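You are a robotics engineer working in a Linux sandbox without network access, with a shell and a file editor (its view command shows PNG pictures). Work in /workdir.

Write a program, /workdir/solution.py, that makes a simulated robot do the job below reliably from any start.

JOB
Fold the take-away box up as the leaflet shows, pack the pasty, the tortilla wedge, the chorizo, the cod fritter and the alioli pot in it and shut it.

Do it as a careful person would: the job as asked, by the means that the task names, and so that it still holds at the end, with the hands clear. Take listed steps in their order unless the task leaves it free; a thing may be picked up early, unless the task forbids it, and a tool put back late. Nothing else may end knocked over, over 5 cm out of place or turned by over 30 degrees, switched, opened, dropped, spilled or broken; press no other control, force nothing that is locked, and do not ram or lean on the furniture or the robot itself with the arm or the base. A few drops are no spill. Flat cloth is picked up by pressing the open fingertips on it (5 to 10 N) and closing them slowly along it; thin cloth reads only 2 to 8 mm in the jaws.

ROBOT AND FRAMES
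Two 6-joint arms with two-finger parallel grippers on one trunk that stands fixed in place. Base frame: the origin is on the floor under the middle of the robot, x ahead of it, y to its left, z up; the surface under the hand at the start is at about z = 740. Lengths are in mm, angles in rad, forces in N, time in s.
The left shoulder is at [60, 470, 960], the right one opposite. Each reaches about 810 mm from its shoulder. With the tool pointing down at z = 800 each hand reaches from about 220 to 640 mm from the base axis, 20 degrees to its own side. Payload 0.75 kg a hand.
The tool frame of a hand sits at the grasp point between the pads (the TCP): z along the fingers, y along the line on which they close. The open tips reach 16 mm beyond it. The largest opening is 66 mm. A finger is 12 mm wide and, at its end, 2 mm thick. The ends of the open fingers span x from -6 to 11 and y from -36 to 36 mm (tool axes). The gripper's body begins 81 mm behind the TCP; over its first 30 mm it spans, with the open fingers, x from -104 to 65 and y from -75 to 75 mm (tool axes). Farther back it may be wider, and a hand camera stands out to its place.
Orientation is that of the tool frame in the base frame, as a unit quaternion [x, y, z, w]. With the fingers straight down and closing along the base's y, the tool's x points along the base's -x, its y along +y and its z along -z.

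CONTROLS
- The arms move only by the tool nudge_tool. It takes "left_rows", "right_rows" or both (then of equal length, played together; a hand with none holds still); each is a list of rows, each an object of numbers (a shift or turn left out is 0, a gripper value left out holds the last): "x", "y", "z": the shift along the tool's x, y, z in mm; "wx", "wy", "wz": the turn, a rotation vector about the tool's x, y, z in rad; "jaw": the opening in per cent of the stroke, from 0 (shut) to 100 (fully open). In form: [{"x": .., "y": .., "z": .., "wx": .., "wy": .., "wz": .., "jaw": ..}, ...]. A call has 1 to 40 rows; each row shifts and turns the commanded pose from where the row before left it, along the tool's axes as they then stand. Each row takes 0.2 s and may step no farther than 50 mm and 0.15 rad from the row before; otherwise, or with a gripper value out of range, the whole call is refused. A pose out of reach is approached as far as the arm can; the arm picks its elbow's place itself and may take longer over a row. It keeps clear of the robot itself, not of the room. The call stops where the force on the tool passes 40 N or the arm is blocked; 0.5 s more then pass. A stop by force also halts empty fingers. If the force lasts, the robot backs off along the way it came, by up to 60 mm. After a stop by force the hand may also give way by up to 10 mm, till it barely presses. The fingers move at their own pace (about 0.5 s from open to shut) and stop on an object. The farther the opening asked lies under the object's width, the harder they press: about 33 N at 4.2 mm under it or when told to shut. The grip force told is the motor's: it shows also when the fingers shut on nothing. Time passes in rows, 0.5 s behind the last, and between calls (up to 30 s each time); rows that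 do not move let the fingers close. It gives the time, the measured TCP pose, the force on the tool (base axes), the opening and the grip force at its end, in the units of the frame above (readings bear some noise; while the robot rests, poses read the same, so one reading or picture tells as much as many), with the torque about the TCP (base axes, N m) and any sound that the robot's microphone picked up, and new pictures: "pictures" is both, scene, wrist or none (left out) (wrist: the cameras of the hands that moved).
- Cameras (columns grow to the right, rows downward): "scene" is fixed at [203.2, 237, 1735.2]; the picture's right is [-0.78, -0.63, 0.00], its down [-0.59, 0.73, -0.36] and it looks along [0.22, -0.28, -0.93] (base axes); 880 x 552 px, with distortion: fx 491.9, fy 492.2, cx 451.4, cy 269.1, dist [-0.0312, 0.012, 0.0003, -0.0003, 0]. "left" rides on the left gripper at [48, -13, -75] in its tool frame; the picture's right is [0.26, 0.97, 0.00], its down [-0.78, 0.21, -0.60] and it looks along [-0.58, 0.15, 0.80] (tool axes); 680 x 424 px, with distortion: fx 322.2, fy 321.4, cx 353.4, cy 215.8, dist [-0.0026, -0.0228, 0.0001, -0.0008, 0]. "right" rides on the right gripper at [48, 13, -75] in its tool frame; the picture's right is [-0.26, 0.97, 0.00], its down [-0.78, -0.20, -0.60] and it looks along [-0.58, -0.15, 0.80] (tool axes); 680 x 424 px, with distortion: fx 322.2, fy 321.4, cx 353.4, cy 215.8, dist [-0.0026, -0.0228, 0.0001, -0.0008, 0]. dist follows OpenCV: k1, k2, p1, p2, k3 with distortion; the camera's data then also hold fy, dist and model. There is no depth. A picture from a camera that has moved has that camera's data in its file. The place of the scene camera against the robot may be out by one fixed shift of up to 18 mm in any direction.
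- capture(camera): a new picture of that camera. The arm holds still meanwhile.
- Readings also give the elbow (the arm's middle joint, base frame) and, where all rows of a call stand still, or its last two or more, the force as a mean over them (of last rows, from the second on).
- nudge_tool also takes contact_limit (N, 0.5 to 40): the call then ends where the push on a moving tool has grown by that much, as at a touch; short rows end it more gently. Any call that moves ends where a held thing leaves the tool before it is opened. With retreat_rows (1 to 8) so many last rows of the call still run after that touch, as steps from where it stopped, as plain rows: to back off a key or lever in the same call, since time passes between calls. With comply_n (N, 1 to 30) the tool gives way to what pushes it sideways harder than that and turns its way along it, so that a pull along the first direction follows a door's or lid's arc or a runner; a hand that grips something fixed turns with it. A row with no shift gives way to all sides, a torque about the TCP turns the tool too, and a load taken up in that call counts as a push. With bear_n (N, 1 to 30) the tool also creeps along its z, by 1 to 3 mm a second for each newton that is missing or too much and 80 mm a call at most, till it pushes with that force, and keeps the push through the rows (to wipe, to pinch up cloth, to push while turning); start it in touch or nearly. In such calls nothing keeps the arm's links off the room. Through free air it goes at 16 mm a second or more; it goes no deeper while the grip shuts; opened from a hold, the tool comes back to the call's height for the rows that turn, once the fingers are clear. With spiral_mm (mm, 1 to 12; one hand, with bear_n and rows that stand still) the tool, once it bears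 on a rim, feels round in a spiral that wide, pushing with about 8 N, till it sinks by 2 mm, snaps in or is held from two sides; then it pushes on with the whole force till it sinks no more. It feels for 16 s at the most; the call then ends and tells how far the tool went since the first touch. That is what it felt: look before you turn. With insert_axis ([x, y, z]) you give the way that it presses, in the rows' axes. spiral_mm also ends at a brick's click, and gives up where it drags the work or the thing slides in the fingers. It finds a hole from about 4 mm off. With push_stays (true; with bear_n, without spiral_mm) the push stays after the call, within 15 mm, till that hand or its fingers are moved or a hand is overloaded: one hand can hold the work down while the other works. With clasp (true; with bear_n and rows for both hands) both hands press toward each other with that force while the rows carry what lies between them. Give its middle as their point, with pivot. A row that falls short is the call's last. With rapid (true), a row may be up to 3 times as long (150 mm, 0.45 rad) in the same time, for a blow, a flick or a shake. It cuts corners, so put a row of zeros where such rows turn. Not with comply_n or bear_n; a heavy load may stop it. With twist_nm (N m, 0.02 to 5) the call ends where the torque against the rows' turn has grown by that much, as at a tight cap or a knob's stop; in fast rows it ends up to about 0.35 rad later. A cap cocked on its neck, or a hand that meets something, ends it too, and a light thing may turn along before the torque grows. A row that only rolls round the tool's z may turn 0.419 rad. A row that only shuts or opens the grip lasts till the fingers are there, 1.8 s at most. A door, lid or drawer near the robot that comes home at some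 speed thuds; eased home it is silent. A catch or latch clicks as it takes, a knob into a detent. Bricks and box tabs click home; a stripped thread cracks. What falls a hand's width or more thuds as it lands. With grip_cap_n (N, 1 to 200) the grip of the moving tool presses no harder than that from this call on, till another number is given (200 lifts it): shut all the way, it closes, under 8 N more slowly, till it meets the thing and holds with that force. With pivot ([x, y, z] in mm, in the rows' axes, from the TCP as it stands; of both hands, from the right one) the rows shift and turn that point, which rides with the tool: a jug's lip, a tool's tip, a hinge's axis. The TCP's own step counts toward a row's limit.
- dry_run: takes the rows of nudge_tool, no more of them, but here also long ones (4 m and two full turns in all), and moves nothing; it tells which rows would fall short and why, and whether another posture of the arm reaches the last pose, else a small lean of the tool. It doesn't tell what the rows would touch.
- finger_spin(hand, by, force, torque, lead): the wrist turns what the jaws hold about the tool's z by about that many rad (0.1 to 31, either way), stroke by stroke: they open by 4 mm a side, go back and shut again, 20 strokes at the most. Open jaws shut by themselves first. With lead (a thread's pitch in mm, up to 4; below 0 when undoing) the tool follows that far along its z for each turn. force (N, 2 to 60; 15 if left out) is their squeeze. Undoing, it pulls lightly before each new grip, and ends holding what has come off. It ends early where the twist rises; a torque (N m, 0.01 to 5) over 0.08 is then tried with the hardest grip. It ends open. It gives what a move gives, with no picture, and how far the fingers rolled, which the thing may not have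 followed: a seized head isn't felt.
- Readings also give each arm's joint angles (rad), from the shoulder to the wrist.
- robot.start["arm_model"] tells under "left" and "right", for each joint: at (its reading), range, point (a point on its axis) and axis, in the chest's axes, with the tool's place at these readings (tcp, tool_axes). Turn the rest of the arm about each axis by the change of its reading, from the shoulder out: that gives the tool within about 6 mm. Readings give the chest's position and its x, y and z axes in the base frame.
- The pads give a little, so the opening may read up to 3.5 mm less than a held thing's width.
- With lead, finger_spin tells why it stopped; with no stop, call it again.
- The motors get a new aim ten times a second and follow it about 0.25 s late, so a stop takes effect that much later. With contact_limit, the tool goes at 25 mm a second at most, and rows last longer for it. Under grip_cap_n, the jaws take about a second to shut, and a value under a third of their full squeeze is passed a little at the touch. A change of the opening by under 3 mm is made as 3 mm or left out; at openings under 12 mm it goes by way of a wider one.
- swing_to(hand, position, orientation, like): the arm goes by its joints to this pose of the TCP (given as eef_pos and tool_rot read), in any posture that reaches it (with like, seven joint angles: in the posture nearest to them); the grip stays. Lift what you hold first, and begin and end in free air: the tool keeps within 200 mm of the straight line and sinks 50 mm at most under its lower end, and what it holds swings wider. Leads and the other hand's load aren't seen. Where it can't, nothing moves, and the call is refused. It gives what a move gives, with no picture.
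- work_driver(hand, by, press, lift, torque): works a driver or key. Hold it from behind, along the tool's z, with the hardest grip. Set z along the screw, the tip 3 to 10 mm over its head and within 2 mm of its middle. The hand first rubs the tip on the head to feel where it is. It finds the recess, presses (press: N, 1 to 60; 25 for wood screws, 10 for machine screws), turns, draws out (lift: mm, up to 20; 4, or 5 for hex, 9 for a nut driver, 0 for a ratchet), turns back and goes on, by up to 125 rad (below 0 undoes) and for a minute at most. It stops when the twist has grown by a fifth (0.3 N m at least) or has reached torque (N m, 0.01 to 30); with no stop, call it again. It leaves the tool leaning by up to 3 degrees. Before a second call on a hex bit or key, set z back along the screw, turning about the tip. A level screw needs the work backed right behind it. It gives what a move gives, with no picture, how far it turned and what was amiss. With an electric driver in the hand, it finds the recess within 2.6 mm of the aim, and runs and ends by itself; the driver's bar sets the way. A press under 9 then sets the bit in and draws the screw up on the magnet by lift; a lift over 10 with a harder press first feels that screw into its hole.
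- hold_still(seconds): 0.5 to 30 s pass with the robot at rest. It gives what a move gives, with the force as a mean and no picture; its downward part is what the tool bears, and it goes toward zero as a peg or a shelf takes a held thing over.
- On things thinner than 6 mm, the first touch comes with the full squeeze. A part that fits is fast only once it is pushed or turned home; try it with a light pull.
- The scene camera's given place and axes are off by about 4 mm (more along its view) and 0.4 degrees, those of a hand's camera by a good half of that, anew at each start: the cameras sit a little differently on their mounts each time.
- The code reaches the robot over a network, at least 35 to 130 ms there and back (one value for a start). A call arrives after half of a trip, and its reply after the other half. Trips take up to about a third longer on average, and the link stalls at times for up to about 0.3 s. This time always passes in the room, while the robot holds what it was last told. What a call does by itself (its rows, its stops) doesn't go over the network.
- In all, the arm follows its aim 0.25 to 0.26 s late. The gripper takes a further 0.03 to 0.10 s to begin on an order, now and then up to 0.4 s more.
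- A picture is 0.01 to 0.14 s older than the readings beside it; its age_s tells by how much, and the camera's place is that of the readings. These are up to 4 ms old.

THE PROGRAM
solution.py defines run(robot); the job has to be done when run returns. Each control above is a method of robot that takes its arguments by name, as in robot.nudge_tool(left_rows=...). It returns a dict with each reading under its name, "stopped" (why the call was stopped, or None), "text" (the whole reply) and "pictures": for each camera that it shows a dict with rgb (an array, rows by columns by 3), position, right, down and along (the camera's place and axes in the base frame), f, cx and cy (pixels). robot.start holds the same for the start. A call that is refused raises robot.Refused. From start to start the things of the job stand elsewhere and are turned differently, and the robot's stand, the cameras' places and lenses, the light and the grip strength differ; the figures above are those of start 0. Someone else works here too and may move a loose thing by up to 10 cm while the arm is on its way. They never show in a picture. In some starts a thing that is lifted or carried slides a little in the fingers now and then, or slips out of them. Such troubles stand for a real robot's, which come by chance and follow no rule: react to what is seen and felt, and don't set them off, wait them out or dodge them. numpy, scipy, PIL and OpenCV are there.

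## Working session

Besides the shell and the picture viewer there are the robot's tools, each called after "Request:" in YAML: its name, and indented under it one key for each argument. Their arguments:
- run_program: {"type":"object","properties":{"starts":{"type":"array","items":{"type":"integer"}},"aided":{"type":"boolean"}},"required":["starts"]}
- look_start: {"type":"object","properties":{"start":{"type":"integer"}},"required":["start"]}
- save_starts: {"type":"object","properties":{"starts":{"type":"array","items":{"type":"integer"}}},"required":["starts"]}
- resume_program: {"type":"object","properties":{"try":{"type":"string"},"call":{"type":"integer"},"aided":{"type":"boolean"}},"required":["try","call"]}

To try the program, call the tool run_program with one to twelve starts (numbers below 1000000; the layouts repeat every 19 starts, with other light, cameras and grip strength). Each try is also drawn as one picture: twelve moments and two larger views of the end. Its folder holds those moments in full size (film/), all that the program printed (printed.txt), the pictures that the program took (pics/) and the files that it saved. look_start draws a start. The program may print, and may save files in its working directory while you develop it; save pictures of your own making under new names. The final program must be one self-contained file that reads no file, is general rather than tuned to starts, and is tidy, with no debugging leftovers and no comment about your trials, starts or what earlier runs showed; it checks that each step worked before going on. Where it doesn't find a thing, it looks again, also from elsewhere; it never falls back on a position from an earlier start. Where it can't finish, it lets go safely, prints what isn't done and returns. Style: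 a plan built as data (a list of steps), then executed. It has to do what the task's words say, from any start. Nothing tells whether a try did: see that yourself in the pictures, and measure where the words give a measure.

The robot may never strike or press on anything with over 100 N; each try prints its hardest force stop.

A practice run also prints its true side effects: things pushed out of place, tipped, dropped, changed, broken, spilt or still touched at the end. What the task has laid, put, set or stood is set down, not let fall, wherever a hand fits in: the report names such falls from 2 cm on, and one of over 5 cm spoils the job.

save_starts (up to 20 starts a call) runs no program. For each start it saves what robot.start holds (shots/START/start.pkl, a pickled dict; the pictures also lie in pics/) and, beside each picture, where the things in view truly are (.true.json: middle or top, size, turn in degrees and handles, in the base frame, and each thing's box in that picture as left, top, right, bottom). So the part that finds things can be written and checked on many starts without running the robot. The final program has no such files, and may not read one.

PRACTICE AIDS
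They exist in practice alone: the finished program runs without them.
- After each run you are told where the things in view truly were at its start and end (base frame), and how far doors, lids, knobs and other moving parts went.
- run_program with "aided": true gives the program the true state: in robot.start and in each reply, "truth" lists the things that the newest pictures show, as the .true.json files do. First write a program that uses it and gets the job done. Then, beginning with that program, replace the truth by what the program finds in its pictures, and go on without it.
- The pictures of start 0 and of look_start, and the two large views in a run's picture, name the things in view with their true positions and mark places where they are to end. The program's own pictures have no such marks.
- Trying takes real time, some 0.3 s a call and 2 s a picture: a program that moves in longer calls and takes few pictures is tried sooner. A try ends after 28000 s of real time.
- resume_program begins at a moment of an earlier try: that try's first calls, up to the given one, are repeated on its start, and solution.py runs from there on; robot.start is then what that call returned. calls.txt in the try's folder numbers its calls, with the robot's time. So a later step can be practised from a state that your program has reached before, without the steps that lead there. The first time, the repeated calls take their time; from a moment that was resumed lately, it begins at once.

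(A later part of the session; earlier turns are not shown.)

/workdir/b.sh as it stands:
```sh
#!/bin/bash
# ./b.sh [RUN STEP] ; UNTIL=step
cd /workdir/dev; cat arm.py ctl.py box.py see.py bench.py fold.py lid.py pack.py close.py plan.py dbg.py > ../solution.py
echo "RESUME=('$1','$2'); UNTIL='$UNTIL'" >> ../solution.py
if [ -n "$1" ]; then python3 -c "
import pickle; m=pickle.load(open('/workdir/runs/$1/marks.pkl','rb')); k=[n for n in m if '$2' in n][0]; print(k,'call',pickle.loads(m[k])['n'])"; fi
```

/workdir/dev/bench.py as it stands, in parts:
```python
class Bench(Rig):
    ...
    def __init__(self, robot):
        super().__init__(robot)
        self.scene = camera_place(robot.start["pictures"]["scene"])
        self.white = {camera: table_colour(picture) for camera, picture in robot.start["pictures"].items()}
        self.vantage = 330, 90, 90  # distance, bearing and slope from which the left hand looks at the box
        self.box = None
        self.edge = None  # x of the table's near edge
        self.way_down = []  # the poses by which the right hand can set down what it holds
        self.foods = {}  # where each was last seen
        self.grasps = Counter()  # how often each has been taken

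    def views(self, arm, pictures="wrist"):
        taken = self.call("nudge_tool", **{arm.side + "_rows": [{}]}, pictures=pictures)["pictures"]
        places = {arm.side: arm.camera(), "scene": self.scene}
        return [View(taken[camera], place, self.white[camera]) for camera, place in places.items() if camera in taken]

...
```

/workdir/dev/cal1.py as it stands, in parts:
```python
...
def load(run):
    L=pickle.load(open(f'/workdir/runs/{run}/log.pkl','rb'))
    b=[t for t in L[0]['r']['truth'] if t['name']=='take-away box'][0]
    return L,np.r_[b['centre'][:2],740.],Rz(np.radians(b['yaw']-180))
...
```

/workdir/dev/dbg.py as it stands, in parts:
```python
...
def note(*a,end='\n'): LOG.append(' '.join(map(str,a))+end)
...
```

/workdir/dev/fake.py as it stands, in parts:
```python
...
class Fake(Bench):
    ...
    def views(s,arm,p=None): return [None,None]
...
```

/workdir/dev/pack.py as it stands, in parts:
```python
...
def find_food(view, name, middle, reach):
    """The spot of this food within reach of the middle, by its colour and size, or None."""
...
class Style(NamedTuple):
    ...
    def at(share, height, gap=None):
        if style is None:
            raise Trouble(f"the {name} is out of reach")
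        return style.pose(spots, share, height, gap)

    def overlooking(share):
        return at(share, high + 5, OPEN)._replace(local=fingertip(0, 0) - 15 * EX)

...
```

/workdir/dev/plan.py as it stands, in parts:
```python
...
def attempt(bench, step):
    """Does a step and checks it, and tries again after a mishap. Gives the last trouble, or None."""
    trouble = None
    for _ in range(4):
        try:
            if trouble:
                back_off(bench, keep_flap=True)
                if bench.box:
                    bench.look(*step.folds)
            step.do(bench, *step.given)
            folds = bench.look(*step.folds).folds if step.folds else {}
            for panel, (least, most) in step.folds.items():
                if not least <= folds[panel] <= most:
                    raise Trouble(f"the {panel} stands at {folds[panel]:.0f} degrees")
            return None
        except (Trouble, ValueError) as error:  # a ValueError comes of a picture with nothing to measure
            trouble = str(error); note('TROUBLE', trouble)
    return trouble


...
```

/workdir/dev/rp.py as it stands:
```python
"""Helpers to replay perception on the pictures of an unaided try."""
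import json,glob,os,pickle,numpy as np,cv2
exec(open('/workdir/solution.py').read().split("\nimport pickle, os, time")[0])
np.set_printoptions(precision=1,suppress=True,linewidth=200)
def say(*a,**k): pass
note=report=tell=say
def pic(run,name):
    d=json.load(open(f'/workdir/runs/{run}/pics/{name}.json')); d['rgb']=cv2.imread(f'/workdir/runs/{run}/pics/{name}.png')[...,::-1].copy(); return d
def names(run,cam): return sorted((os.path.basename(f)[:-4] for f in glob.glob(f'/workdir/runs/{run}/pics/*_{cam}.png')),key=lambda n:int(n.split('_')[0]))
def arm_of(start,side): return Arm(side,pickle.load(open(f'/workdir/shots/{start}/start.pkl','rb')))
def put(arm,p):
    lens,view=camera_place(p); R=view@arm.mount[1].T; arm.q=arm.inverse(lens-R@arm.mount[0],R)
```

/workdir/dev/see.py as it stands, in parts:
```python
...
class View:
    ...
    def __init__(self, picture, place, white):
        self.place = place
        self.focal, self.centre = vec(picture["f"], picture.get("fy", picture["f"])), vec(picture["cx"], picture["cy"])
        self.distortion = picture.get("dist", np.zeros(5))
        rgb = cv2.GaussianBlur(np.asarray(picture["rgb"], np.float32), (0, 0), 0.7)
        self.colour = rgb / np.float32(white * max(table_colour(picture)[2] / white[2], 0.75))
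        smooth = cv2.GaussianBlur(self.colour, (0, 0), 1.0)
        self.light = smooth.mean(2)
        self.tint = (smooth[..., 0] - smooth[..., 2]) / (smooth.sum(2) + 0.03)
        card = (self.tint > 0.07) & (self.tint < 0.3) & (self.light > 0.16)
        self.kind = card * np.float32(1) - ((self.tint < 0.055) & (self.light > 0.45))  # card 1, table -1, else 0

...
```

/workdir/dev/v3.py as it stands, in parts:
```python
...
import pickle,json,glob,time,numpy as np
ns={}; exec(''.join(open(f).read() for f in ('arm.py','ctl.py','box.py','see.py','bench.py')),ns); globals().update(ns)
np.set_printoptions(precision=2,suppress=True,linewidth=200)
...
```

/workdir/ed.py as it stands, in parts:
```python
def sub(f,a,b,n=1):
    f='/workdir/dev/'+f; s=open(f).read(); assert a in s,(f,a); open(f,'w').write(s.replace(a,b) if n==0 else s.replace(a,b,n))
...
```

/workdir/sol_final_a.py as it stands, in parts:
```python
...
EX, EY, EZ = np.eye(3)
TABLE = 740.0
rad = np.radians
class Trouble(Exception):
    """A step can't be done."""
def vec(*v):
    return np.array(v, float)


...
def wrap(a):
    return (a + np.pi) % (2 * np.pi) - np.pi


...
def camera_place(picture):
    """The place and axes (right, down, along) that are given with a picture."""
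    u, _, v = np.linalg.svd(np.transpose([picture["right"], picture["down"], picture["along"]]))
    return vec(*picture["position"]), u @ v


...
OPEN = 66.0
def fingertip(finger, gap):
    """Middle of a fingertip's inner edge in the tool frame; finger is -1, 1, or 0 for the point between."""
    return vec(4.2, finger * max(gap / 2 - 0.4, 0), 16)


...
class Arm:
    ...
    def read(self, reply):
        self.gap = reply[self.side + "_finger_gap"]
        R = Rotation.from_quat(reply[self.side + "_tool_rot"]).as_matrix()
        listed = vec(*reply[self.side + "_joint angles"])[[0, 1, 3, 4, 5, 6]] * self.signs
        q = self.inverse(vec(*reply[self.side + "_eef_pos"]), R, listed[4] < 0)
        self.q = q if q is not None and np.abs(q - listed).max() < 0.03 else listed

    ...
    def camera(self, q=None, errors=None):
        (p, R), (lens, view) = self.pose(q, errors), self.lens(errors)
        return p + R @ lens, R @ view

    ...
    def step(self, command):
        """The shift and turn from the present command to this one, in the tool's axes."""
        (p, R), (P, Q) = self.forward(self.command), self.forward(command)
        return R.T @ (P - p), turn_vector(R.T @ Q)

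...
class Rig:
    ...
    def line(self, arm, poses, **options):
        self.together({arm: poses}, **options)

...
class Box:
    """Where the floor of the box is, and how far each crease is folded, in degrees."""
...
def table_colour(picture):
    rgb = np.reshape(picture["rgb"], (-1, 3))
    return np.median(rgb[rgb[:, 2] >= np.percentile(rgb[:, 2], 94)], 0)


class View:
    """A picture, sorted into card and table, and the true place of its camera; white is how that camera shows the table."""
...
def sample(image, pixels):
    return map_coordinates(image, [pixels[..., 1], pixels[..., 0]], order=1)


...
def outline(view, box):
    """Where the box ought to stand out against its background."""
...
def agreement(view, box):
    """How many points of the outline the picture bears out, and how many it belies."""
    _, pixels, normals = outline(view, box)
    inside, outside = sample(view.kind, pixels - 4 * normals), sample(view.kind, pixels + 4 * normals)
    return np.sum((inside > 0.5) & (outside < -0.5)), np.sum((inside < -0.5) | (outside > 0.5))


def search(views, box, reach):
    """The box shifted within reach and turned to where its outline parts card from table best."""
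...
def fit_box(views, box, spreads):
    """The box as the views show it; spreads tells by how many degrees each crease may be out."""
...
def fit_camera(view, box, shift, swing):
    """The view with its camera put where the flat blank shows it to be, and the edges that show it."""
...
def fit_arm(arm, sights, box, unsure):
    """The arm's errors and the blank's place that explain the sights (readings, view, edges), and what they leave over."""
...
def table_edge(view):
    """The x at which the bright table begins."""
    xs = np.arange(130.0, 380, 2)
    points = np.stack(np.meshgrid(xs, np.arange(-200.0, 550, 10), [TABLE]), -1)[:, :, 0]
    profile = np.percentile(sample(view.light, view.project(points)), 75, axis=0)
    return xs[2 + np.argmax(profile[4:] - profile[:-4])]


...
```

```bash
cd /workdir/dev; cat > g1.py <<'EOF'
exec(open('rp.py').read())
run='090_start104'; arm=arm_of(104,'right'); white=table_colour(pic(run,'000_right')); print('white',white)
blank=Box(vec(500,295,TABLE),np.eye(3)); box=blank; sights=[]; ims=[]
for n in names(run,'right')[1:11]:
    p=pic(run,n); put(arm,p); v=View(p,arm.camera(),white)
    view,edges=fit_camera(v,box,12,0.04); b,l=agreement(view,box); m=0
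    if b>40 and l<.1*b:
        sights.append((arm.q,view,edges)); arm.errors,box,m=fit_arm(arm,sights,blank,0.01)
    print(n,b,l,'%.2f'%m,table_colour(p),np.round(arm.errors[:6]*1000))
    im=np.hstack([p['rgb'],np.repeat((view.kind[...,None]*127+128).astype(np.uint8),3,2)]).copy()
    for x,y in outline(view,box).pixels: cv2.circle(im,(int(x)+680,int(y)),2,(255,0,0),-1)
    ims.append(cv2.resize(im,None,fx=.45,fy=.45,interpolation=cv2.INTER_AREA))
cv2.imwrite('/tmp/a.png',np.hstack([np.vstack(ims[:5]),np.vstack(ims[5:])])[...,::-1])
EOF
python3 g1.py
```

```text
white [78. 98. 90.]
054_right 10 77 0.00 [160. 173. 156.] [0. 0. 0. 0. 0. 0.]
057_right 6 8 0.00 [186. 200. 182.] [0. 0. 0. 0. 0. 0.]
059_right 10 89 0.00 [155. 165. 149.] [0. 0. 0. 0. 0. 0.]
063_right 0 30 0.00 [168. 181. 163.] [0. 0. 0. 0. 0. 0.]
066_right 5 37 0.00 [158. 170. 153.] [0. 0. 0. 0. 0. 0.]
068_right 1 16 0.00 [160. 173. 156.] [0. 0. 0. 0. 0. 0.]
071_right 0 25 0.00 [177. 191. 173.] [0. 0. 0. 0. 0. 0.]
073_right 7 13 0.00 [177. 190. 174.] [0. 0. 0. 0. 0. 0.]
076_right 8 24 0.00 [167. 180. 163.] [0. 0. 0. 0. 0. 0.]
078_right 1 49 0.00 [170. 183. 166.] [0. 0. 0. 0. 0. 0.]
```

View /tmp/a.png

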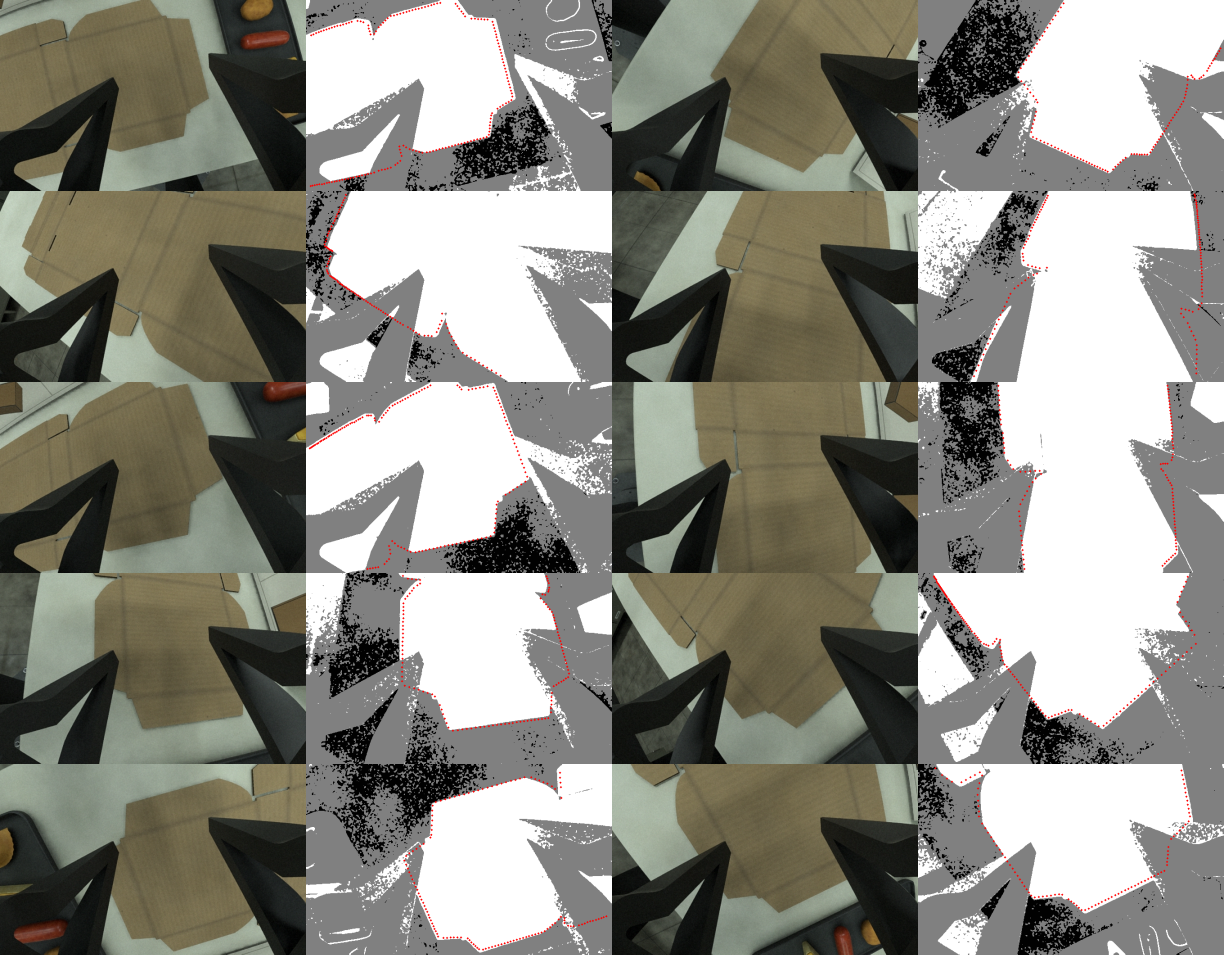

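```bash
cd /workdir/dev; cat > g2.py <<'EOF'
exec(open('rp.py').read())
t=lambda w:(w[0]-w[2])/w.sum()*1000
g=lambda w:(w[1]-w[0])/w.sum()*1000
for d in sorted(glob.glob('/workdir/runs/08[56]_*')+glob.glob('/workdir/runs/090_*')):
    run=os.path.basename(d); s=run
    for cam in('left','right','scene'):
        W=[table_colour(pic(run,n)) for n in names(run,cam)[:11]]
        if len(W)<3: continue
        m=np.median(W[1:],0); s+=f' | {cam[0]} b0 {W[0][2]/m[2]:.2f} b1 {W[1][2]/m[2]:.2f} t0 {t(W[0])-t(m):3.0f} t1 {t(W[1])-t(m):3.0f}'
    print(s)
EOF
python3 g2.py; du -sh /workdir/runs; df -h /workdir | tail -1
```

```text
085_start10
085_start13
085_start20
085_start21
085_start22
085_start24
085_start31
085_start35
085_start38
085_start9
086_start15 | l b0 1.04 b1 1.03 t0  -2 t1  -5 | r b0 1.01 b1 1.04 t0   1 t1  -2 | s b0 1.00 b1 1.00 t0  -2 t1  -2
086_start42 | l b0 1.02 b1 1.08 t0  -2 t1  -3 | r b0 1.03 b1 1.09 t0  -1 t1  -2 | s b0 1.03 b1 1.03 t0  -1 t1  -1
086_start44 | l b0 1.11 b1 0.98 t0  -1 t1  -4 | r b0 1.03 b1 1.01 t0  -1 t1  -1 | s b0 1.00 b1 1.00 t0   1 t1  -0
086_start45 | l b0 1.02 b1 1.03 t0  -1 t1  -1 | r b0 0.97 b1 0.92 t0  -1 t1  -2 | s b0 1.00 b1 1.00 t0  -0 t1  -0
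086_start46 | l b0 1.11 b1 1.21 t0  -2 t1  -3 | r b0 1.13 b1 0.93 t0  -1 t1   2 | s b0 1.01 b1 1.01 t0   0 t1   0
086_start49 | l b0 0.96 b1 1.02 t0  -1 t1  -3 | r b0 0.96 b1 1.02 t0  -2 t1   2 | s b0 1.01 b1 1.01 t0  -1 t1  -1
086_start52 | l b0 1.07 b1 1.15 t0   2 t1  -2 | r b0 1.04 b1 0.94 t0  -1 t1  -1 | s b0 1.00 b1 1.00 t0   0 t1   0
086_start55 | l b0 1.03 b1 1.08 t0   1 t1   0 | r b0 1.01 b1 0.99 t0  -2 t1   0 | s b0 1.02 b1 1.02 t0  -1 t1  -1
086_start56 | l b0 1.08 b1 1.01 t0   0 t1   0 | r b0 0.88 b1 0.91 t0  -5 t1  -2 | s b0 1.01 b1 1.01 t0  -0 t1  -0
086_start58 | l b0 1.01 b1 1.05 t0  -2 t1  -1 | r b0 0.99 b1 0.98 t0  -2 t1   4 | s b0 0.98 b1 0.99 t0   1 t1  -1
090_start100 | l b0 0.98 b1 1.17 t0  -2 t1  -3 | r b0 1.00 b1 0.98 t0  -3 t1  -2 | s b0 1.01 b1 1.01 t0  -2 t1  -2
090_start101 | l b0 0.98 b1 1.12 t0  -2 t1  -1 | r b0 0.97 b1 0.89 t0  -3 t1  -2 | s b0 1.01 b1 1.01 t0  -0 t1  -0
090_start102 | l b0 1.10 b1 1.10 t0  -2 t1   2 | r b0 0.97 b1 1.05 t0  -2 t1   1 | s b0 1.04 b1 1.04 t0  -1 t1  -1
090_start103 | l b0 0.94 b1 1.06 t0  -2 t1  -4 | r b0 1.01 b1 0.89 t0  -2 t1  -1 | s b0 1.03 b1 1.03 t0  -1 t1  -1
090_start104 | l b0 1.02 b1 0.94 t0   2 t1  -1 | r b0 0.55 b1 0.96 t0 -54 t1  -1 | s b0 1.01 b1 1.01 t0  -0 t1  -0
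090_start105 | l b0 1.07 b1 1.15 t0   1 t1  -2 | r b0 0.98 b1 1.02 t0  -0 t1  -3 | s b0 1.03 b1 1.03 t0  -2 t1  -2
090_start106 | l b0 0.96 b1 1.06 t0  -2 t1  -4 | r b0 1.09 b1 0.99 t0  -3 t1  -4 | s b0 1.00 b1 1.00 t0   0 t1   0
090_start107 | l b0 1.06 b1 1.04 t0  -2 t1  -4 | r b0 1.01 b1 0.99 t0  -2 t1  -2 | s b0 1.02 b1 1.02 t0   0 t1   0
090_start108 | l b0 1.00 b1 1.10 t0  -0 t1  -2 | r b0 1.08 b1 0.98 t0  -3 t1  -1 | s b0 1.00 b1 1.00 t0  -1 t1  -1
090_start109 | l b0 0.97 b1 0.98 t0  -0 t1  -4 | r b0 1.13 b1 1.00 t0  -1 t1  -1 | s b0 1.01 b1 1.01 t0  -2 t1  -2
1.6G	/workdir/runs
/dev/vda        252G  3.1G   79G   4% /
```

View /workdir/runs/090_start107/film.png

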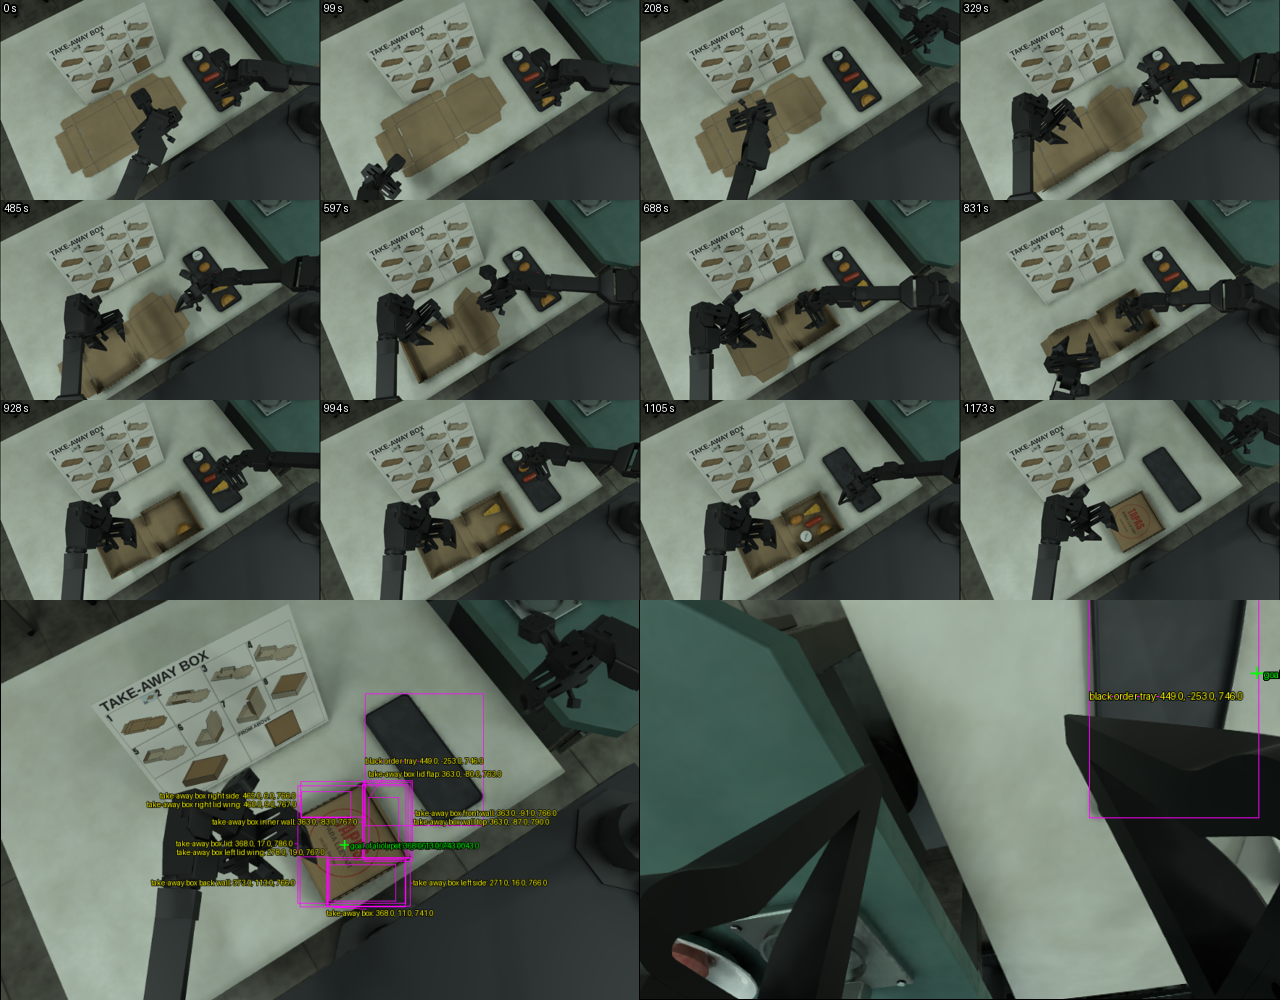

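```bash
cd /workdir; awk '$2>895 && $2<1000' runs/090_start107/calls.txt | awk '{printf "%s:%s%s ", $1,$2,substr($4,1,1)}'; echo; ls runs/090_start107/pics/*_right.png | xargs -n1 basename | sort -n | tail -24 | tr '\n' ' '; cat > dev/mont.py <<'EOF'
import sys,cv2,numpy as np
run,scale,cols=sys.argv[1],float(sys.argv[2]),int(sys.argv[3]); ims=[]
for n in sys.argv[4:]:
    im=cv2.imread(f'/workdir/runs/{run}/pics/{n}.png'); im=cv2.resize(im,(int(680*scale),int(424*scale)),interpolation=cv2.INTER_AREA); cv2.putText(im,n,(5,20),0,.6,(0,255,255),2); ims.append(im)
while len(ims)%cols: ims.append(ims[0]*0)
cv2.imwrite('/tmp/a.png',np.vstack([np.hstack(ims[i:i+cols]) for i in range(0,len(ims),cols)]))
EOF
```

```text
305:895.3n 306:896.7n 307:900.5n 308:902.2n 309:907.6n 310:909.2n 311:910.6n 312:913.8n 313:914.5n 314:919.4n 315:920.2n 316:926.1n 317:926.9n 318:927.7n 319:928.7n 320:930.5n 321:931.8n 322:932.6s 323:933.4s 324:934.4n 325:935.3n 326:936.3n 327:937.5n 328:938.5n 329:939.4n 330:940.6n 331:942.2n 332:943.8n 333:944.8n 334:945.5n 335:950.8n 336:951.5n 337:957.1n 338:957.9n 339:958.6n 340:959.6n 341:961.5n 342:962.8n 343:966.8n 344:968.6n 345:972.4n 346:974.0n 347:975.3n 348:978.5n 349:979.3n 350:985.3n 351:986.1n 352:992.2n 353:993.0n 354:993.8n 355:994.8n 356:996.6n 357:998.0n 
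066_right.png 069_right.png 071_right.png 073_right.png 076_right.png 078_right.png 081_right.png 334_right.png 338_right.png 347_right.png 349_right.png 353_right.png 370_right.png 374_right.png 383_right.png 385_right.png 389_right.png 398_right.png 400_right.png 404_right.png 413_right.png 415_right.png 420_right.png 429_right.png 
```

```bash
cd /workdir; python3 dev/mont.py 090_start107 0.92 2 349_right 353_right 370_right 374_right; for n in 353 374; do cat runs/090_start107/pics/${n}_right.json | cut -c1-160; echo; done
```

```text
{"position": [397.4, -219.6, 909.0], "right": [0.9874, -0.1522, -0.0419], "down": [-0.1152, -0.8757, 0.4688], "along": [-0.108, -0.4582, -0.8823], "f": 322.2, "

{"position": [367.2, -204.6, 908.4], "right": [0.9918, -0.1214, -0.0402], "down": [-0.0882, -0.8769, 0.4723], "along": [-0.0926, -0.4649, -0.8805], "f": 322.2, 
```

View /tmp/a.png

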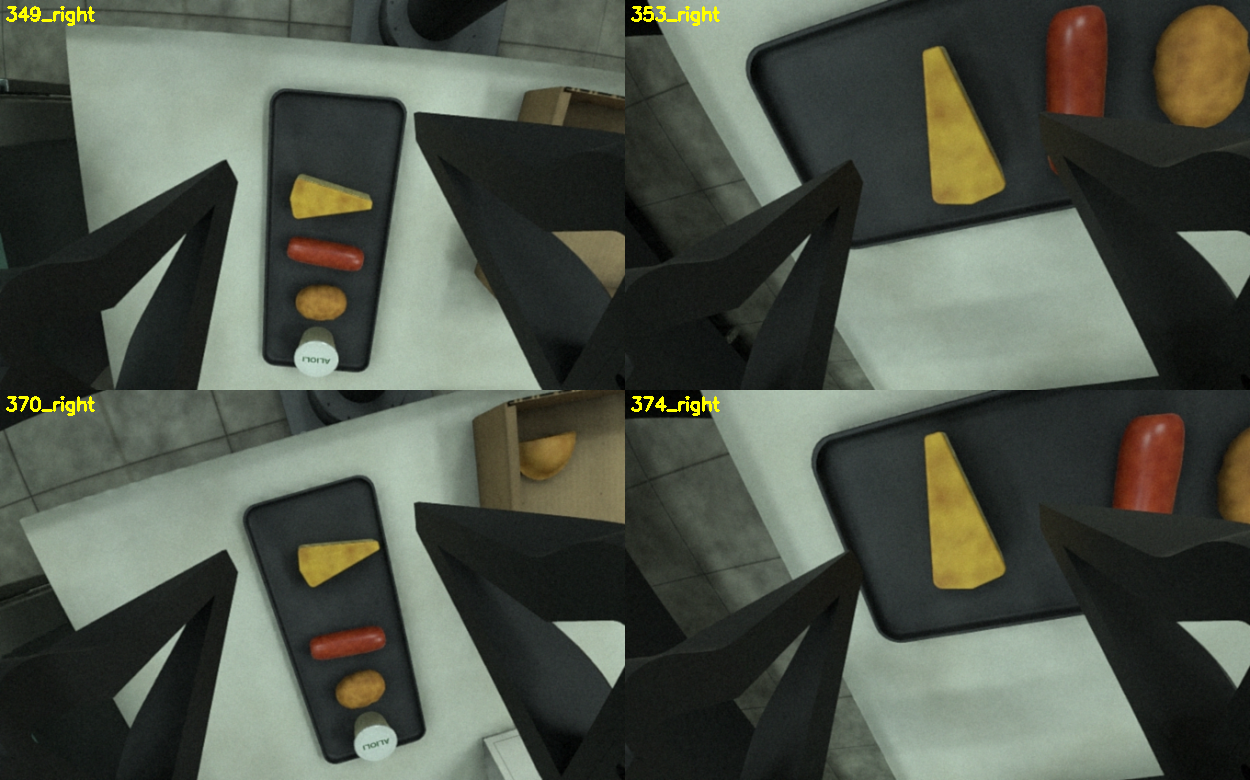

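```bash
cd /workdir; cat dev/moves.py; cat > dev/mv2.py <<'EOF'
import pickle,sys,numpy as np
np.set_printoptions(precision=0,suppress=True)
for f in sys.argv[1:]:
    L=pickle.load(open(f'runs/{f}/log.pkl','rb')); M=pickle.load(open(f'runs/{f}/marks.pkl','rb')); marks=[(pickle.loads(v)['n'],k) for k,v in M.items()]
    last={}
    for i,(n,k,r) in enumerate(L):
        for t in r.get('truth',[]):
            nm=t['name']
            if nm not in('pasty','tortilla wedge','chorizo','cod fritter','alioli pot','black order tray'): continue
            c=np.array(t['centre'],float)
            if nm in last:
                j,c0=last[nm]; step=[m for m in marks if m[0]<=i][-1]
                held=any(L[x][2].get('right_gripper_force',0)>2.5 for x in range(j,i+1)) and 'pack' in step[1]
                if np.linalg.norm(c-c0)>(2 if 'tray' in nm else 7) and (not held or 'tray' in nm) and c0[1]<-110:
                    d=lambda x:np.array(L[x][2]['right_eef_pos'])-c0 if 'right_eef_pos' in L[x][2] else 0
                    print(f[4:],step[1][:18],f'+{j-step[0]}..{i-step[0]}',nm[:8],c-c0,'tcp',d(j),d(i),'F',np.array(r.get('right_wrist_force',0)))
            last[nm]=i,c
EOF
python3 dev/mv2.py $(ls runs | grep '^08[456]_' | while read r; do [ -f runs/$r/log.pkl ] && echo $r; done) | cut -c1-170 | head -50
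```

```text
"""python3 moves.py RUN.. : when did things other than the box move"""
import pickle,sys,numpy as np
for run in sys.argv[1:]:
    L=pickle.load(open(f'/workdir/runs/{run}/log.pkl','rb')); M=pickle.load(open(f'/workdir/runs/{run}/marks.pkl','rb')); M={pickle.loads(v)['n']:k for k,v in M.items()}; last={}; out=[]
    for n,(name,k,r) in enumerate(L,1):
        for t in r.get('truth',[]):
            if t['name'].startswith('take-away'): continue
            c=np.array(t['centre']); o=last.get(t['name'])
            st=M[max(m for m in M if m<n)]
            if o is not None and np.linalg.norm(c-o[0])>3 and t['name'] not in st: out.append(f"{t['name']} #{o[1]}-{n} ({st[:18]}) {np.round(c-o[0]).astype(int)}")
            last[t['name']]=(c,n)
    print(run,*out[:12],sep='\n   ')
start10 shut the box +58..84 black or [ 0. -7.  0.] tcp [-61.  55.  76.] [-54.  20.  76.] F [2. 1. 4.]
start10 shut the box +98..112 black or [ 0. -9.  0.] tcp [-54.  18.  75.] [ -74. -213.  228.] F [ 6.  1. -0.]
start10 shut the box +129..130 black or [ 0. -7.  0.] tcp [-45.  63.  31.] [-36.  52.  30.] F [-2. -1. -1.]
start13 pack the cod fritt +5..6 cod frit [61. 26.  0.] tcp [-2.  5. 66.] [ -0. -10.   6.] F [-0. -1.  3.]
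start13 pack the cod fritt +13..14 black or [5. 1. 0.] tcp [63. -9. 10.] [63. -9. 11.] F [-10.  -4.   3.]
start13 shut the box +8..10 black or [ 1. -3.  0.] tcp [-85.  63.  23.] [-74.  52.  22.] F [ 0. -8.  4.]
start13 shut the box +52..53 black or [ 0. -3.  0.] tcp [-80.  52.  23.] [-78.  51.  23.] F [-1. -3.  1.]
start13 shut the box +58..77 black or [ 1. -9.  0.] tcp [-84.  20.  68.] [ -75. -260.  227.] F [ 5.  2. -0.]
start13 shut the box +101..116 black or [ 1. -9.  0.] tcp [-79.  16.  68.] [ -72. -247.  229.] F [ 6.  0. -0.]
start13 shut the box +143..158 black or [ 0. -8.  0.] tcp [-75.  16.  69.] [ -74. -235.  229.] F [ 6.  1. -1.]
start14 pack the pasty +7..8 black or [3. 0. 0.] tcp [-120.  -10.   16.] [-121.  -11.   15.] F [1. 1. 9.]
start15 pack the cod fritt +9..10 cod frit [-143.  381.   -1.] tcp [-1. -9. -1.] [-144.  371.   -2.] F [-10. -13.   1.]
start15 pack the tortilla  +1..2 tortilla [-49. -10.   0.] tcp [-66.  -8. 199.] [  0. -21.  67.] F [1. 0. 2.]
start17 pack the chorizo +1..2 chorizo [7. 1. 0.] tcp [-70.  -4. 196.] [-2.  6. 70.] F [ 1. -0.  3.]
start17 pack the chorizo +2..3 chorizo [48.  5.  0.] tcp [-9.  5. 70.] [-10.   5.  68.] F [-2. -1.  2.]
start4 pack the cod fritt +9..10 cod frit [ 0.  0. 60.] tcp [  4. -10.   6.] [  4. -11.  67.] F [ 3.  1. -5.]
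start4 pack the cod fritt +10..11 cod frit [-100.  283.   -4.] tcp [  4. -11.   7.] [-100.  272.    5.] F [ -9. -12.   1.]
start6 pack the cod fritt +6..7 black or [2. 1. 0.] tcp [ 55. -11.  15.] [ 56. -10.   8.] F [-8. -3.  6.]
start6 pack the pasty +7..8 black or [-2. -1.  0.] tcp [-122.   -6.   14.] [-121.   -6.   13.] F [-2. -1.  4.]
start6 pack the chorizo +7..8 black or [-2.  1.  0.] tcp [-0. -9. 12.] [ 1. -8. 12.] F [0. 0. 5.]
start10 pack the pasty +7..8 black or [2. 1. 0.] tcp [-123.   -6.   14.] [-122.   -6.   14.] F [1. 1. 9.]
start13 pack the alioli po +1..2 alioli p [-6. 30.  0.] tcp [-62.  15. 203.] [-16.   6.  72.] F [-7. -5.  1.]
start22 pack the alioli po +1..2 alioli p [-12. -28.   0.] tcp [-59.   4. 206.] [ 8.  2. 78.] F [-16.  -6.   1.]
start31 pack the cod fritt +11..12 cod frit [-97. 328.   1.] tcp [  2. -13.   1.] [-96. 313.   0.] F [-10. -13.   1.]
start31 pack the tortilla  +2..3 tortilla [-34.  14.   0.] tcp [ 7. -4. 72.] [ 7. -4. 72.] F [2. 1. 4.]
start31 pack the tortilla  +11..12 tortilla [ 64. 232.  -3.] tcp [  1. -18.   3.] [ 66. 214.  -1.] F [ -8. -10.   1.]
start38 pack the pasty +8..9 black or [5. 0. 0.] tcp [-124.    6.   14.] [-125.    6.   14.] F [-0.  0.  8.]
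start9 pack the pasty +9..10 pasty [-50. 194.   0.] tcp [ 1. -6.  6.] [-49. 188.   5.] F [ -5. -10.   1.]
start15 pack the cod fritt +7..8 black or [3. 1. 0.] tcp [ 59. -10.  11.] [60. -9. 11.] F [-9. -1.  4.]
start15 pack the cod fritt +8..9 cod frit [-1. -1. 57.] tcp [-1. -9. -1.] [ -1. -11.  56.] F [ 2.  2. -6.]
start15 pack the cod fritt +9..10 cod frit [-140.  380.   -1.] tcp [  0. -10.  -1.] [-141.  369.   -3.] F [-10. -12.   1.]
start15 pack the alioli po +2..3 alioli p [-73.  22.   0.] tcp [-68.   7. 193.] [-14.   2.  68.] F [-11.  -3.  -0.]
start42 pack the cod fritt +5..6 cod frit [-76.  -3.   0.] tcp [ 0.  3. 76.] [  3. -10.  17.] F [-4. -2.  3.]
start42 pack the cod fritt +28..29 cod frit [-1. -1. 60.] tcp [ 3. -8.  6.] [ 3. -9. 67.] F [ 0.  0. -6.]
start42 shut the box +41..61 black or [ -1. -16.   0.] tcp [ -68. -213.  297.] [ -69. -212.  232.] F [7. 2. 0.]
start42 shut the box +92..93 tortilla [-2. -9.  0.] tcp [-31.   1. 189.] [-43.   4. 121.] F [ 2. -1.  9.]
start42 shut the box +72..105 black or [  6. -63.   0.] tcp [ -68. -194.  335.] [ -68. -195.  233.] F [6. 2. 0.]
start44 pack the cod fritt +7..8 black or [-3.  0.  0.] tcp [54. -9.  8.] [55. -9.  8.] F [ 2. -0.  7.]
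start55 pack the cod fritt +8..9 cod frit [ 0.  0. 59.] tcp [-3. -8. -1.] [-2. -9. 58.] F [ 2.  2. -6.]
```

```bash
cd /workdir; for s in 106 108; do grep swing_to runs/090_start$s/calls.txt | tr '\n' ' '; echo; done; grep "^==" runs/086_start44/log.txt | cut -c4-60 | sed 's/ real.*//' | tr '\n' ';'; echo; for s in 106 108; do ls runs/090_start$s/pics/*_scene.png | xargs -n1 basename | sort -n | cut -c1-3 | tr '\n' ' '; echo; done
```

```text
1 0.8 s swing_to 2 1.7 s swing_to 87 266.3 s swing_to 88 267.1 s swing_to 
1 0.8 s swing_to 2 1.6 s swing_to 190 562.4 s swing_to 191 563.2 s swing_to 195 568.0 s swing_to 196 568.8 s swing_to 260 750.6 s swing_to 261 751.4 s swing_to 282 821.7 s swing_to 283 822.5 s swing_to 426 1148.2 s swing_to 427 1149.0 s swing_to 
find the blank #0 t=0;gauge the left arm #3 t=0;gauge the right arm #32 t=0;find the food #56 t=177;take hold of the flap #59 t=192;fold up the near side #86 t=267;fold up the far side #103 t=313;fold in the far back ear #119 t=353;fold in the far front ear #126 t=378;fold in the near front ear #133 t=404;fold in the near back ear #141 t=436;crease the front wall #148 t=461;roll the front wall over the ears #169 t=509;click the tabs into their slots #196 t=558;fold up the back wall #206 t=586;turn the box toward the food #221 t=630;fold the near wing #233 t=666;press the crease of the near wing #247 t=709;fold the far wing #261 t=744;press the crease of the far wing #273 t=785;fold the flap #281 t=821;draw the box near #292 t=857;pack the pasty #297 t=871;pack the tortilla wedge #312 t=904;pack the chorizo #327 t=940;pack the cod fritter #342 t=975;pack the alioli pot #357 t=1011;shut the box #372 t=1048;
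000 003 044 047 082 084 091 093 099 102 126 128 130 146 149 164 167 181 184 192 200 209 217 220 239 259 269 272 275 285 288 297 299 303 311 317 319 329 337 339 348 353 358 373 388 403 419 432 463 
000 003 049 051 086 088 095 098 115 118 133 136 150 153 161 169 178 186 189 208 236 246 249 252 262 265 274 277 281 289 299 301 310 322 324 333 338 343 358 373 388 403 415 420 432 473 475 501 
```

```bash
cd /workdir; cat ed.py; python3 - <<'EOF'
exec(open('ed.py').read())
sub('bench.py','''        self.white = {camera: table_colour(picture) for camera, picture in robot.start["pictures"].items()}
''','''        self.white = {"scene": table_colour(robot.start["pictures"]["scene"])}  # how each camera shows the table
''')
sub('bench.py','''        places = {arm.side: arm.camera(), "scene": self.scene}
''','''        self.white.setdefault(arm.side, table_colour(taken[arm.side]))  # a hand's first look is at the blank on the table
        places = {arm.side: arm.camera(), "scene": self.scene}
''')
sub('see.py','/ white[2], 0.75))','/ white[2], 0.7))')
sub('plan.py','''            trouble = str(error); note('TROUBLE', trouble)
''','''            trouble = str(error); note('TROUBLE', trouble)
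            print(f"Trying to {step.name}: {trouble}.")
''')
EOF
sed -n '/^def pack/,$p' dev/pack.py
```

```text
def sub(f,a,b,n=1):
    f='/workdir/dev/'+f; s=open(f).read(); assert a in s,(f,a); open(f,'w').write(s.replace(a,b) if n==0 else s.replace(a,b,n))
def between(f,a,b,new):
    f='/workdir/dev/'+f; s=open(f).read(); i=s.index(a); j=s.index(b,i) if b else len(s); open(f,'w').write(s[:i]+new+s[j:])
def pack(bench, name):
    """Takes one food with a light grip and sets it down in its place in the box."""
    arm, food = bench.right, FOODS[name]
    seek(bench, [name])
    spots = [bench.foods[name], slot_of(bench.box, name)]
    style, low, high = best_style(bench, name, spots), food.hold - 1.5 * bench.grasps[name], food.hold + LIFT
    if is_packed(bench.box, spots[0]) and (style is None or np.linalg.norm(spots[0].point - spots[1].point) < 18):
        return  # it has slipped into the box, and is best left where it lies

    def at(share, height, gap=None):
        if style is None:
            raise Trouble(f"the {name} is out of reach")
        return style.pose(spots, share, height, gap)

    def overlooking(share):
        return at(share, high + 5, OPEN)._replace(local=fingertip(0, 0) - 15 * EX)

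    bench.travel(arm, overlooking(0), bench.box)
    spots[1] = slot_of(bench.look(), name)
    for _ in range(3):
        before, seen = spots[0], find_food(bench.views(arm)[0], name, spots[0].point, 90)
        if seen is None:
            raise Trouble(f"the {name} is no longer there")
        turned = (seen.bearing - before.bearing + 90) % 180 - 90
        spots[0] = bench.foods[name] = Spot(seen.point, before.bearing + turned); tell(name, seen)
        if np.linalg.norm(seen.point - before.point) < 8:
            break
        style = best_style(bench, name, spots)
        bench.travel(arm, overlooking(0), bench.box)
    bench.line(arm, [at(0, 45, min(food.width + 13, OPEN)), at(0, low + 10)], step=10)
    bench.line(arm, [at(0, low)] * 2, step=4); say('down', arm)
    bench.line(arm, [at(0, low, 0)] * 10, grip_cap_n=4); say('shut', arm)
    bench.grasps[name] += 1
    held = arm.gap
    if not 0.45 * food.width < held < food.width + 6:
        raise Trouble(f"the {name} is not in the hand")
    bench.way_down = [at(0, high), at(0, low)]
    bench.line(arm, [at(0, high)], step=10); say('lifted', arm)
    bench.line(arm, [at(share, high) for share in np.linspace(0, 1, 9)[1:]], step=15); say('over', arm)
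    if arm.gap < 0.4 * food.width:
        raise Trouble(f"the {name} has left the hand")
    bench.foods[name], bench.way_down = spots[1], []
    bench.line(arm, [at(1, low + 10)], step=10, loose=True)
    bench.line(arm, [at(1, low + 1)] * 2, step=3, loose=True); say('set', arm)
    bench.line(arm, [at(1, low + 1, arm.gap + 12)] * 4 + [at(1, high), overlooking(1)], step=10, grip_cap_n=200); say('free', arm)
    view = bench.views(arm)[0]
    seen = find_food(view, name, spots[1].point, 90)
    if seen and is_packed(bench.box, seen):
        bench.foods[name] = seen; tell(name, seen)
    elif name == POT or food_mask(view, name, spots[1].point, 6).mean() < 0.6:
        raise Trouble(f"the {name} is not to be seen in the box")
```

Request:
save_starts:
  starts: [200,201,202,203,204,205,206,207,208,209,210,211,212,213,214,215,216,217,218,219]

```text
shots/200: start.pkl, pics/000_scene.true.json, pics/000_right.true.json, pics/000_left.true.json
shots/201: start.pkl, pics/000_scene.true.json, pics/000_right.true.json, pics/000_left.true.json
shots/202: start.pkl, pics/000_scene.true.json, pics/000_right.true.json, pics/000_left.true.json
shots/203: start.pkl, pics/000_scene.true.json, pics/000_right.true.json, pics/000_left.true.json
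shots/204: start.pkl, pics/000_scene.true.json, pics/000_right.true.json, pics/000_left.true.json
shots/205: start.pkl, pics/000_scene.true.json, pics/000_right.true.json, pics/000_left.true.json
shots/206: start.pkl, pics/000_scene.true.json, pics/000_right.true.json, pics/000_left.true.json
shots/207: start.pkl, pics/000_scene.true.json, pics/000_right.true.json, pics/000_left.true.json
shots/208: start.pkl, pics/000_scene.true.json, pics/000_right.true.json, pics/000_left.true.json
shots/209: start.pkl, pics/000_scene.true.json, pics/000_right.true.json, pics/000_left.true.json
shots/210: start.pkl, pics/000_scene.true.json, pics/000_right.true.json, pics/000_left.true.json
shots/211: start.pkl, pics/000_scene.true.json, pics/000_right.true.json, pics/000_left.true.json
shots/212: start.pkl, pics/000_scene.true.json, pics/000_right.true.json, pics/000_left.true.json
shots/213: start.pkl, pics/000_scene.true.json, pics/000_right.true.json, pics/000_left.true.json
shots/214: start.pkl, pics/000_scene.true.json, pics/000_right.true.json, pics/000_left.true.json
shots/215: start.pkl, pics/000_scene.true.json, pics/000_right.true.json, pics/000_left.true.json
shots/216: start.pkl, pics/000_scene.true.json, pics/000_right.true.json, pics/000_left.true.json
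shots/217: start.pkl, pics/000_scene.true.json, pics/000_right.true.json, pics/000_left.true.json
shots/218: start.pkl, pics/000_scene.true.json, pics/000_right.true.json, pics/000_left.true.json
shots/219: start.pkl, pics/000_scene.true.json, pics/000_right.true.json, pics/000_left.true.json
```

Request:
save_starts:
  starts: [220,221,222,223,224,225,226,227,228,229,230,231,232,233,234,235,236,237,238,239]

```text
shots/220: start.pkl, pics/000_scene.true.json, pics/000_right.true.json, pics/000_left.true.json
shots/221: start.pkl, pics/000_scene.true.json, pics/000_right.true.json, pics/000_left.true.json
shots/222: start.pkl, pics/000_scene.true.json, pics/000_right.true.json, pics/000_left.true.json
shots/223: start.pkl, pics/000_scene.true.json, pics/000_right.true.json, pics/000_left.true.json
shots/224: start.pkl, pics/000_scene.true.json, pics/000_right.true.json, pics/000_left.true.json
shots/225: start.pkl, pics/000_scene.true.json, pics/000_right.true.json, pics/000_left.true.json
shots/226: start.pkl, pics/000_scene.true.json, pics/000_right.true.json, pics/000_left.true.json
shots/227: start.pkl, pics/000_scene.true.json, pics/000_right.true.json, pics/000_left.true.json
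shots/228: start.pkl, pics/000_scene.true.json, pics/000_right.true.json, pics/000_left.true.json
shots/229: start.pkl, pics/000_scene.true.json, pics/000_right.true.json, pics/000_left.true.json
shots/230: start.pkl, pics/000_scene.true.json, pics/000_right.true.json, pics/000_left.true.json
shots/231: start.pkl, pics/000_scene.true.json, pics/000_right.true.json, pics/000_left.true.json
shots/232: start.pkl, pics/000_scene.true.json, pics/000_right.true.json, pics/000_left.true.json
shots/233: start.pkl, pics/000_scene.true.json, pics/000_right.true.json, pics/000_left.true.json
shots/234: start.pkl, pics/000_scene.true.json, pics/000_right.true.json, pics/000_left.true.json
shots/235: start.pkl, pics/000_scene.true.json, pics/000_right.true.json, pics/000_left.true.json
shots/236: start.pkl, pics/000_scene.true.json, pics/000_right.true.json, pics/000_left.true.json
shots/237: start.pkl, pics/000_scene.true.json, pics/000_right.true.json, pics/000_left.true.json
shots/238: start.pkl, pics/000_scene.true.json, pics/000_right.true.json, pics/000_left.true.json
shots/239: start.pkl, pics/000_scene.true.json, pics/000_right.true.json, pics/000_left.true.json
```

```bash
cd /workdir; python3 - <<'EOF'
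exec(open('ed.py').read())
sub('pack.py','''    def overlooking(share):
        return at(share, high + 5, OPEN)._replace(local=fingertip(0, 0) - 15 * EX)
''','''    def overlooking(share, height=high + 5, gap=OPEN):
        return at(share, height, gap)._replace(local=fingertip(0, 0) - 15 * EX)
''')
sub('pack.py','''    bench.line(arm, [at(0, 45, min(food.width + 13, OPEN)), at(0, low + 10)], step=10)
''','''    bench.line(arm, [overlooking(0, food.widest[1] + 14, min(food.width + 13, OPEN))], step=10)
    seen = find_food(bench.views(arm)[0], name, spots[0].point, 90); note('  close', name, seen and seen.point - spots[0].point)
    if seen is None or np.linalg.norm(seen.point - spots[0].point) > 10:  # a fingertip would come down on it
        raise Trouble(f"the {name} is no longer under the hand")
    bench.line(arm, [at(0, low + 10)], step=10)
''')
EOF
python3 - <<'EOF'
import json,glob
d=json.load(open(glob.glob('/workdir/shots/200/pics/*scene.true.json')[0])); d=d.get('things',d) if isinstance(d,dict) else d
for t in d:
    if 'take-away' not in t['name']: print(t['name'],t.get('centre'),t.get('size'))
EOF
cd dev; cat > g3.py <<'EOF'
import sys
exec(open('rp.py').read())
for n in sys.argv[1:]:
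    st=pickle.load(open(f'/workdir/shots/{n}/start.pkl','rb')); d=json.load(open(glob.glob(f'/workdir/shots/{n}/pics/*scene.true.json')[0])); d=d.get('things',d) if isinstance(d,dict) else d; T={x['name']:x for x in d}
    p=st['pictures']['scene']; view=View(p,camera_place(p),table_colour(p))
    box=fit_box([view],search([view],Box(vec(470,250,TABLE),np.eye(3)),220),{}); b,l=agreement(view,box); t=T['take-away box']; tr=T.get('black order tray')
    print(n,b,l,np.round(box.p[:2]-t['centre'][:2]).astype(int),'%.0f'%np.degrees(wrap(rad(box.yaw-t['yaw']+180))),'e',tr and int(table_edge(view)-tr['centre'][0]+210),'' if b>110 and l<.1*b else 'BAD',end=' | ')
EOF
cd ..; ./b.sh; cd dev; python3 g3.py $(seq 200 239)
```

```text
pasty [328.0, -205.0, 754.0] [72.0, 39.0, 20.0]
tortilla wedge [390.0, -205.0, 757.0] [79.0, 40.0, 26.0]
chorizo [452.0, -205.0, 756.0] [80.0, 27.0, 24.0]
cod fritter [510.0, -205.0, 758.0] [56.0, 41.0, 28.0]
alioli pot [572.0, -205.0, 759.0] [49.0, 49.0, 31.0]
black order tray [450.0, -205.0, 746.0] [130.0, 320.0, 12.0]
200 190 1 [13  3] -0 e 12  | 201 213 0 [6 0] 0 e 6  | 202 201 0 [1 7] 0 e 2  | 203 181 39 [ -6 -14] -1 e -12 BAD | 204 185 0 [6 5] -0 e 6  | 205 217 0 [-6 -1] 1 e -6  | 206 177 0 [  6 -10] 1 e 2  | 207 249 1 [-3 -5] -0 e -4  | 208 257 0 [ 1 -4] 0 e 2  | 209 221 0 [-14  -4] -0 e -16  | 210 233 0 [-1 11] 0 e -2  | 211 199 11 [0 7] -0 e -6  | 212 213 0 [4 1] 0 e 4  | 213 183 0 [4 4] -0 e 4  | 214 196 1 [16 -1] -1 e 14  | 215 169 1 [-24   4] 0 e -26  | 216 208 0 [-4 -4] -1 e -4  | 217 193 0 [7 2] 0 e 6  | 218 259 0 [ 5 -7] 0 e 4  | 219 217 2 [5 8] -0 e 6  | 220 214 0 [-3  2] -0 e 0  | 221 195 0 [ 6 -9] 0 e 8  | 222 219 0 [ 9 15] 0 e 10  | 223 190 0 [ 8 -8] 0 e 6  | 224 255 0 [ 17 -17] 1 e 14  | 225 204 0 [ 5 15] -0 e 2  | 226 182 3 [11  8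] -0 e 6  | 227 218 0 [ 0 -2] -1 e 0  | 228 187 0 [ 1 -4] -0 e 2  | 229 223 0 [3 4] 0 e 2  | 230 231 0 [8 1] 0 e 6  | 231 189 0 [7 5] 0 e 4  | 232 255 1 [  7 -20] -1 e 4  | 233 224 0 [-4 12] 0 e -2  | 234 229 0 [10 13] -0 e 8  | 235 182 23 [1 6] -1 e -4 BAD | 236 218 0 [ 19 -15] -0 e 18  | 237 214 0 [-6 -3] 0 e -6  | 238 192 0 [4 2] 0 e 2  | 239 214 0 [-12  -6] -0 e -10  | 
```

```bash
cd /workdir; sed -i 's/overlooking(0, food.widest\[1\] + 14, min/overlooking(0, FOOD_TOP - TRAY_FLOOR + 7, min/' dev/pack.py; ./b.sh; cd dev; cat > g4.py <<'EOF'
import sys
exec(open('rp.py').read()); ims=[]
for n in sys.argv[1:]:
    st=pickle.load(open(f'/workdir/shots/{n}/start.pkl','rb')); p=st['pictures']['scene']; view=View(p,camera_place(p),table_colour(p))
    box=fit_box([view],search([view],Box(vec(470,250,TABLE),np.eye(3)),220),{})
    im=np.hstack([p['rgb'],np.repeat((view.kind[...,None]*127+128).astype(np.uint8),3,2)]).copy()
    _,px,nm=outline(view,box); inside,outside=sample(view.kind,px-4*nm),sample(view.kind,px+4*nm)
    for (x,y),a,b in zip(px,inside,outside): cv2.circle(im,(int(x)+880,int(y)),2,(255,0,0) if a<-.5 else (255,0,255) if b>.5 else (0,200,0),-1)
    ims.append(cv2.resize(im,None,fx=.7,fy=.7,interpolation=cv2.INTER_AREA)); print(n,table_colour(p))
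cv2.imwrite('/tmp/a.png',np.vstack(ims)[...,::-1])
EOF
python3 g4.py 203 235 211
```

```text
203 [171. 190. 176.]
235 [147. 157. 140.]
211 [163. 177. 162.]
```

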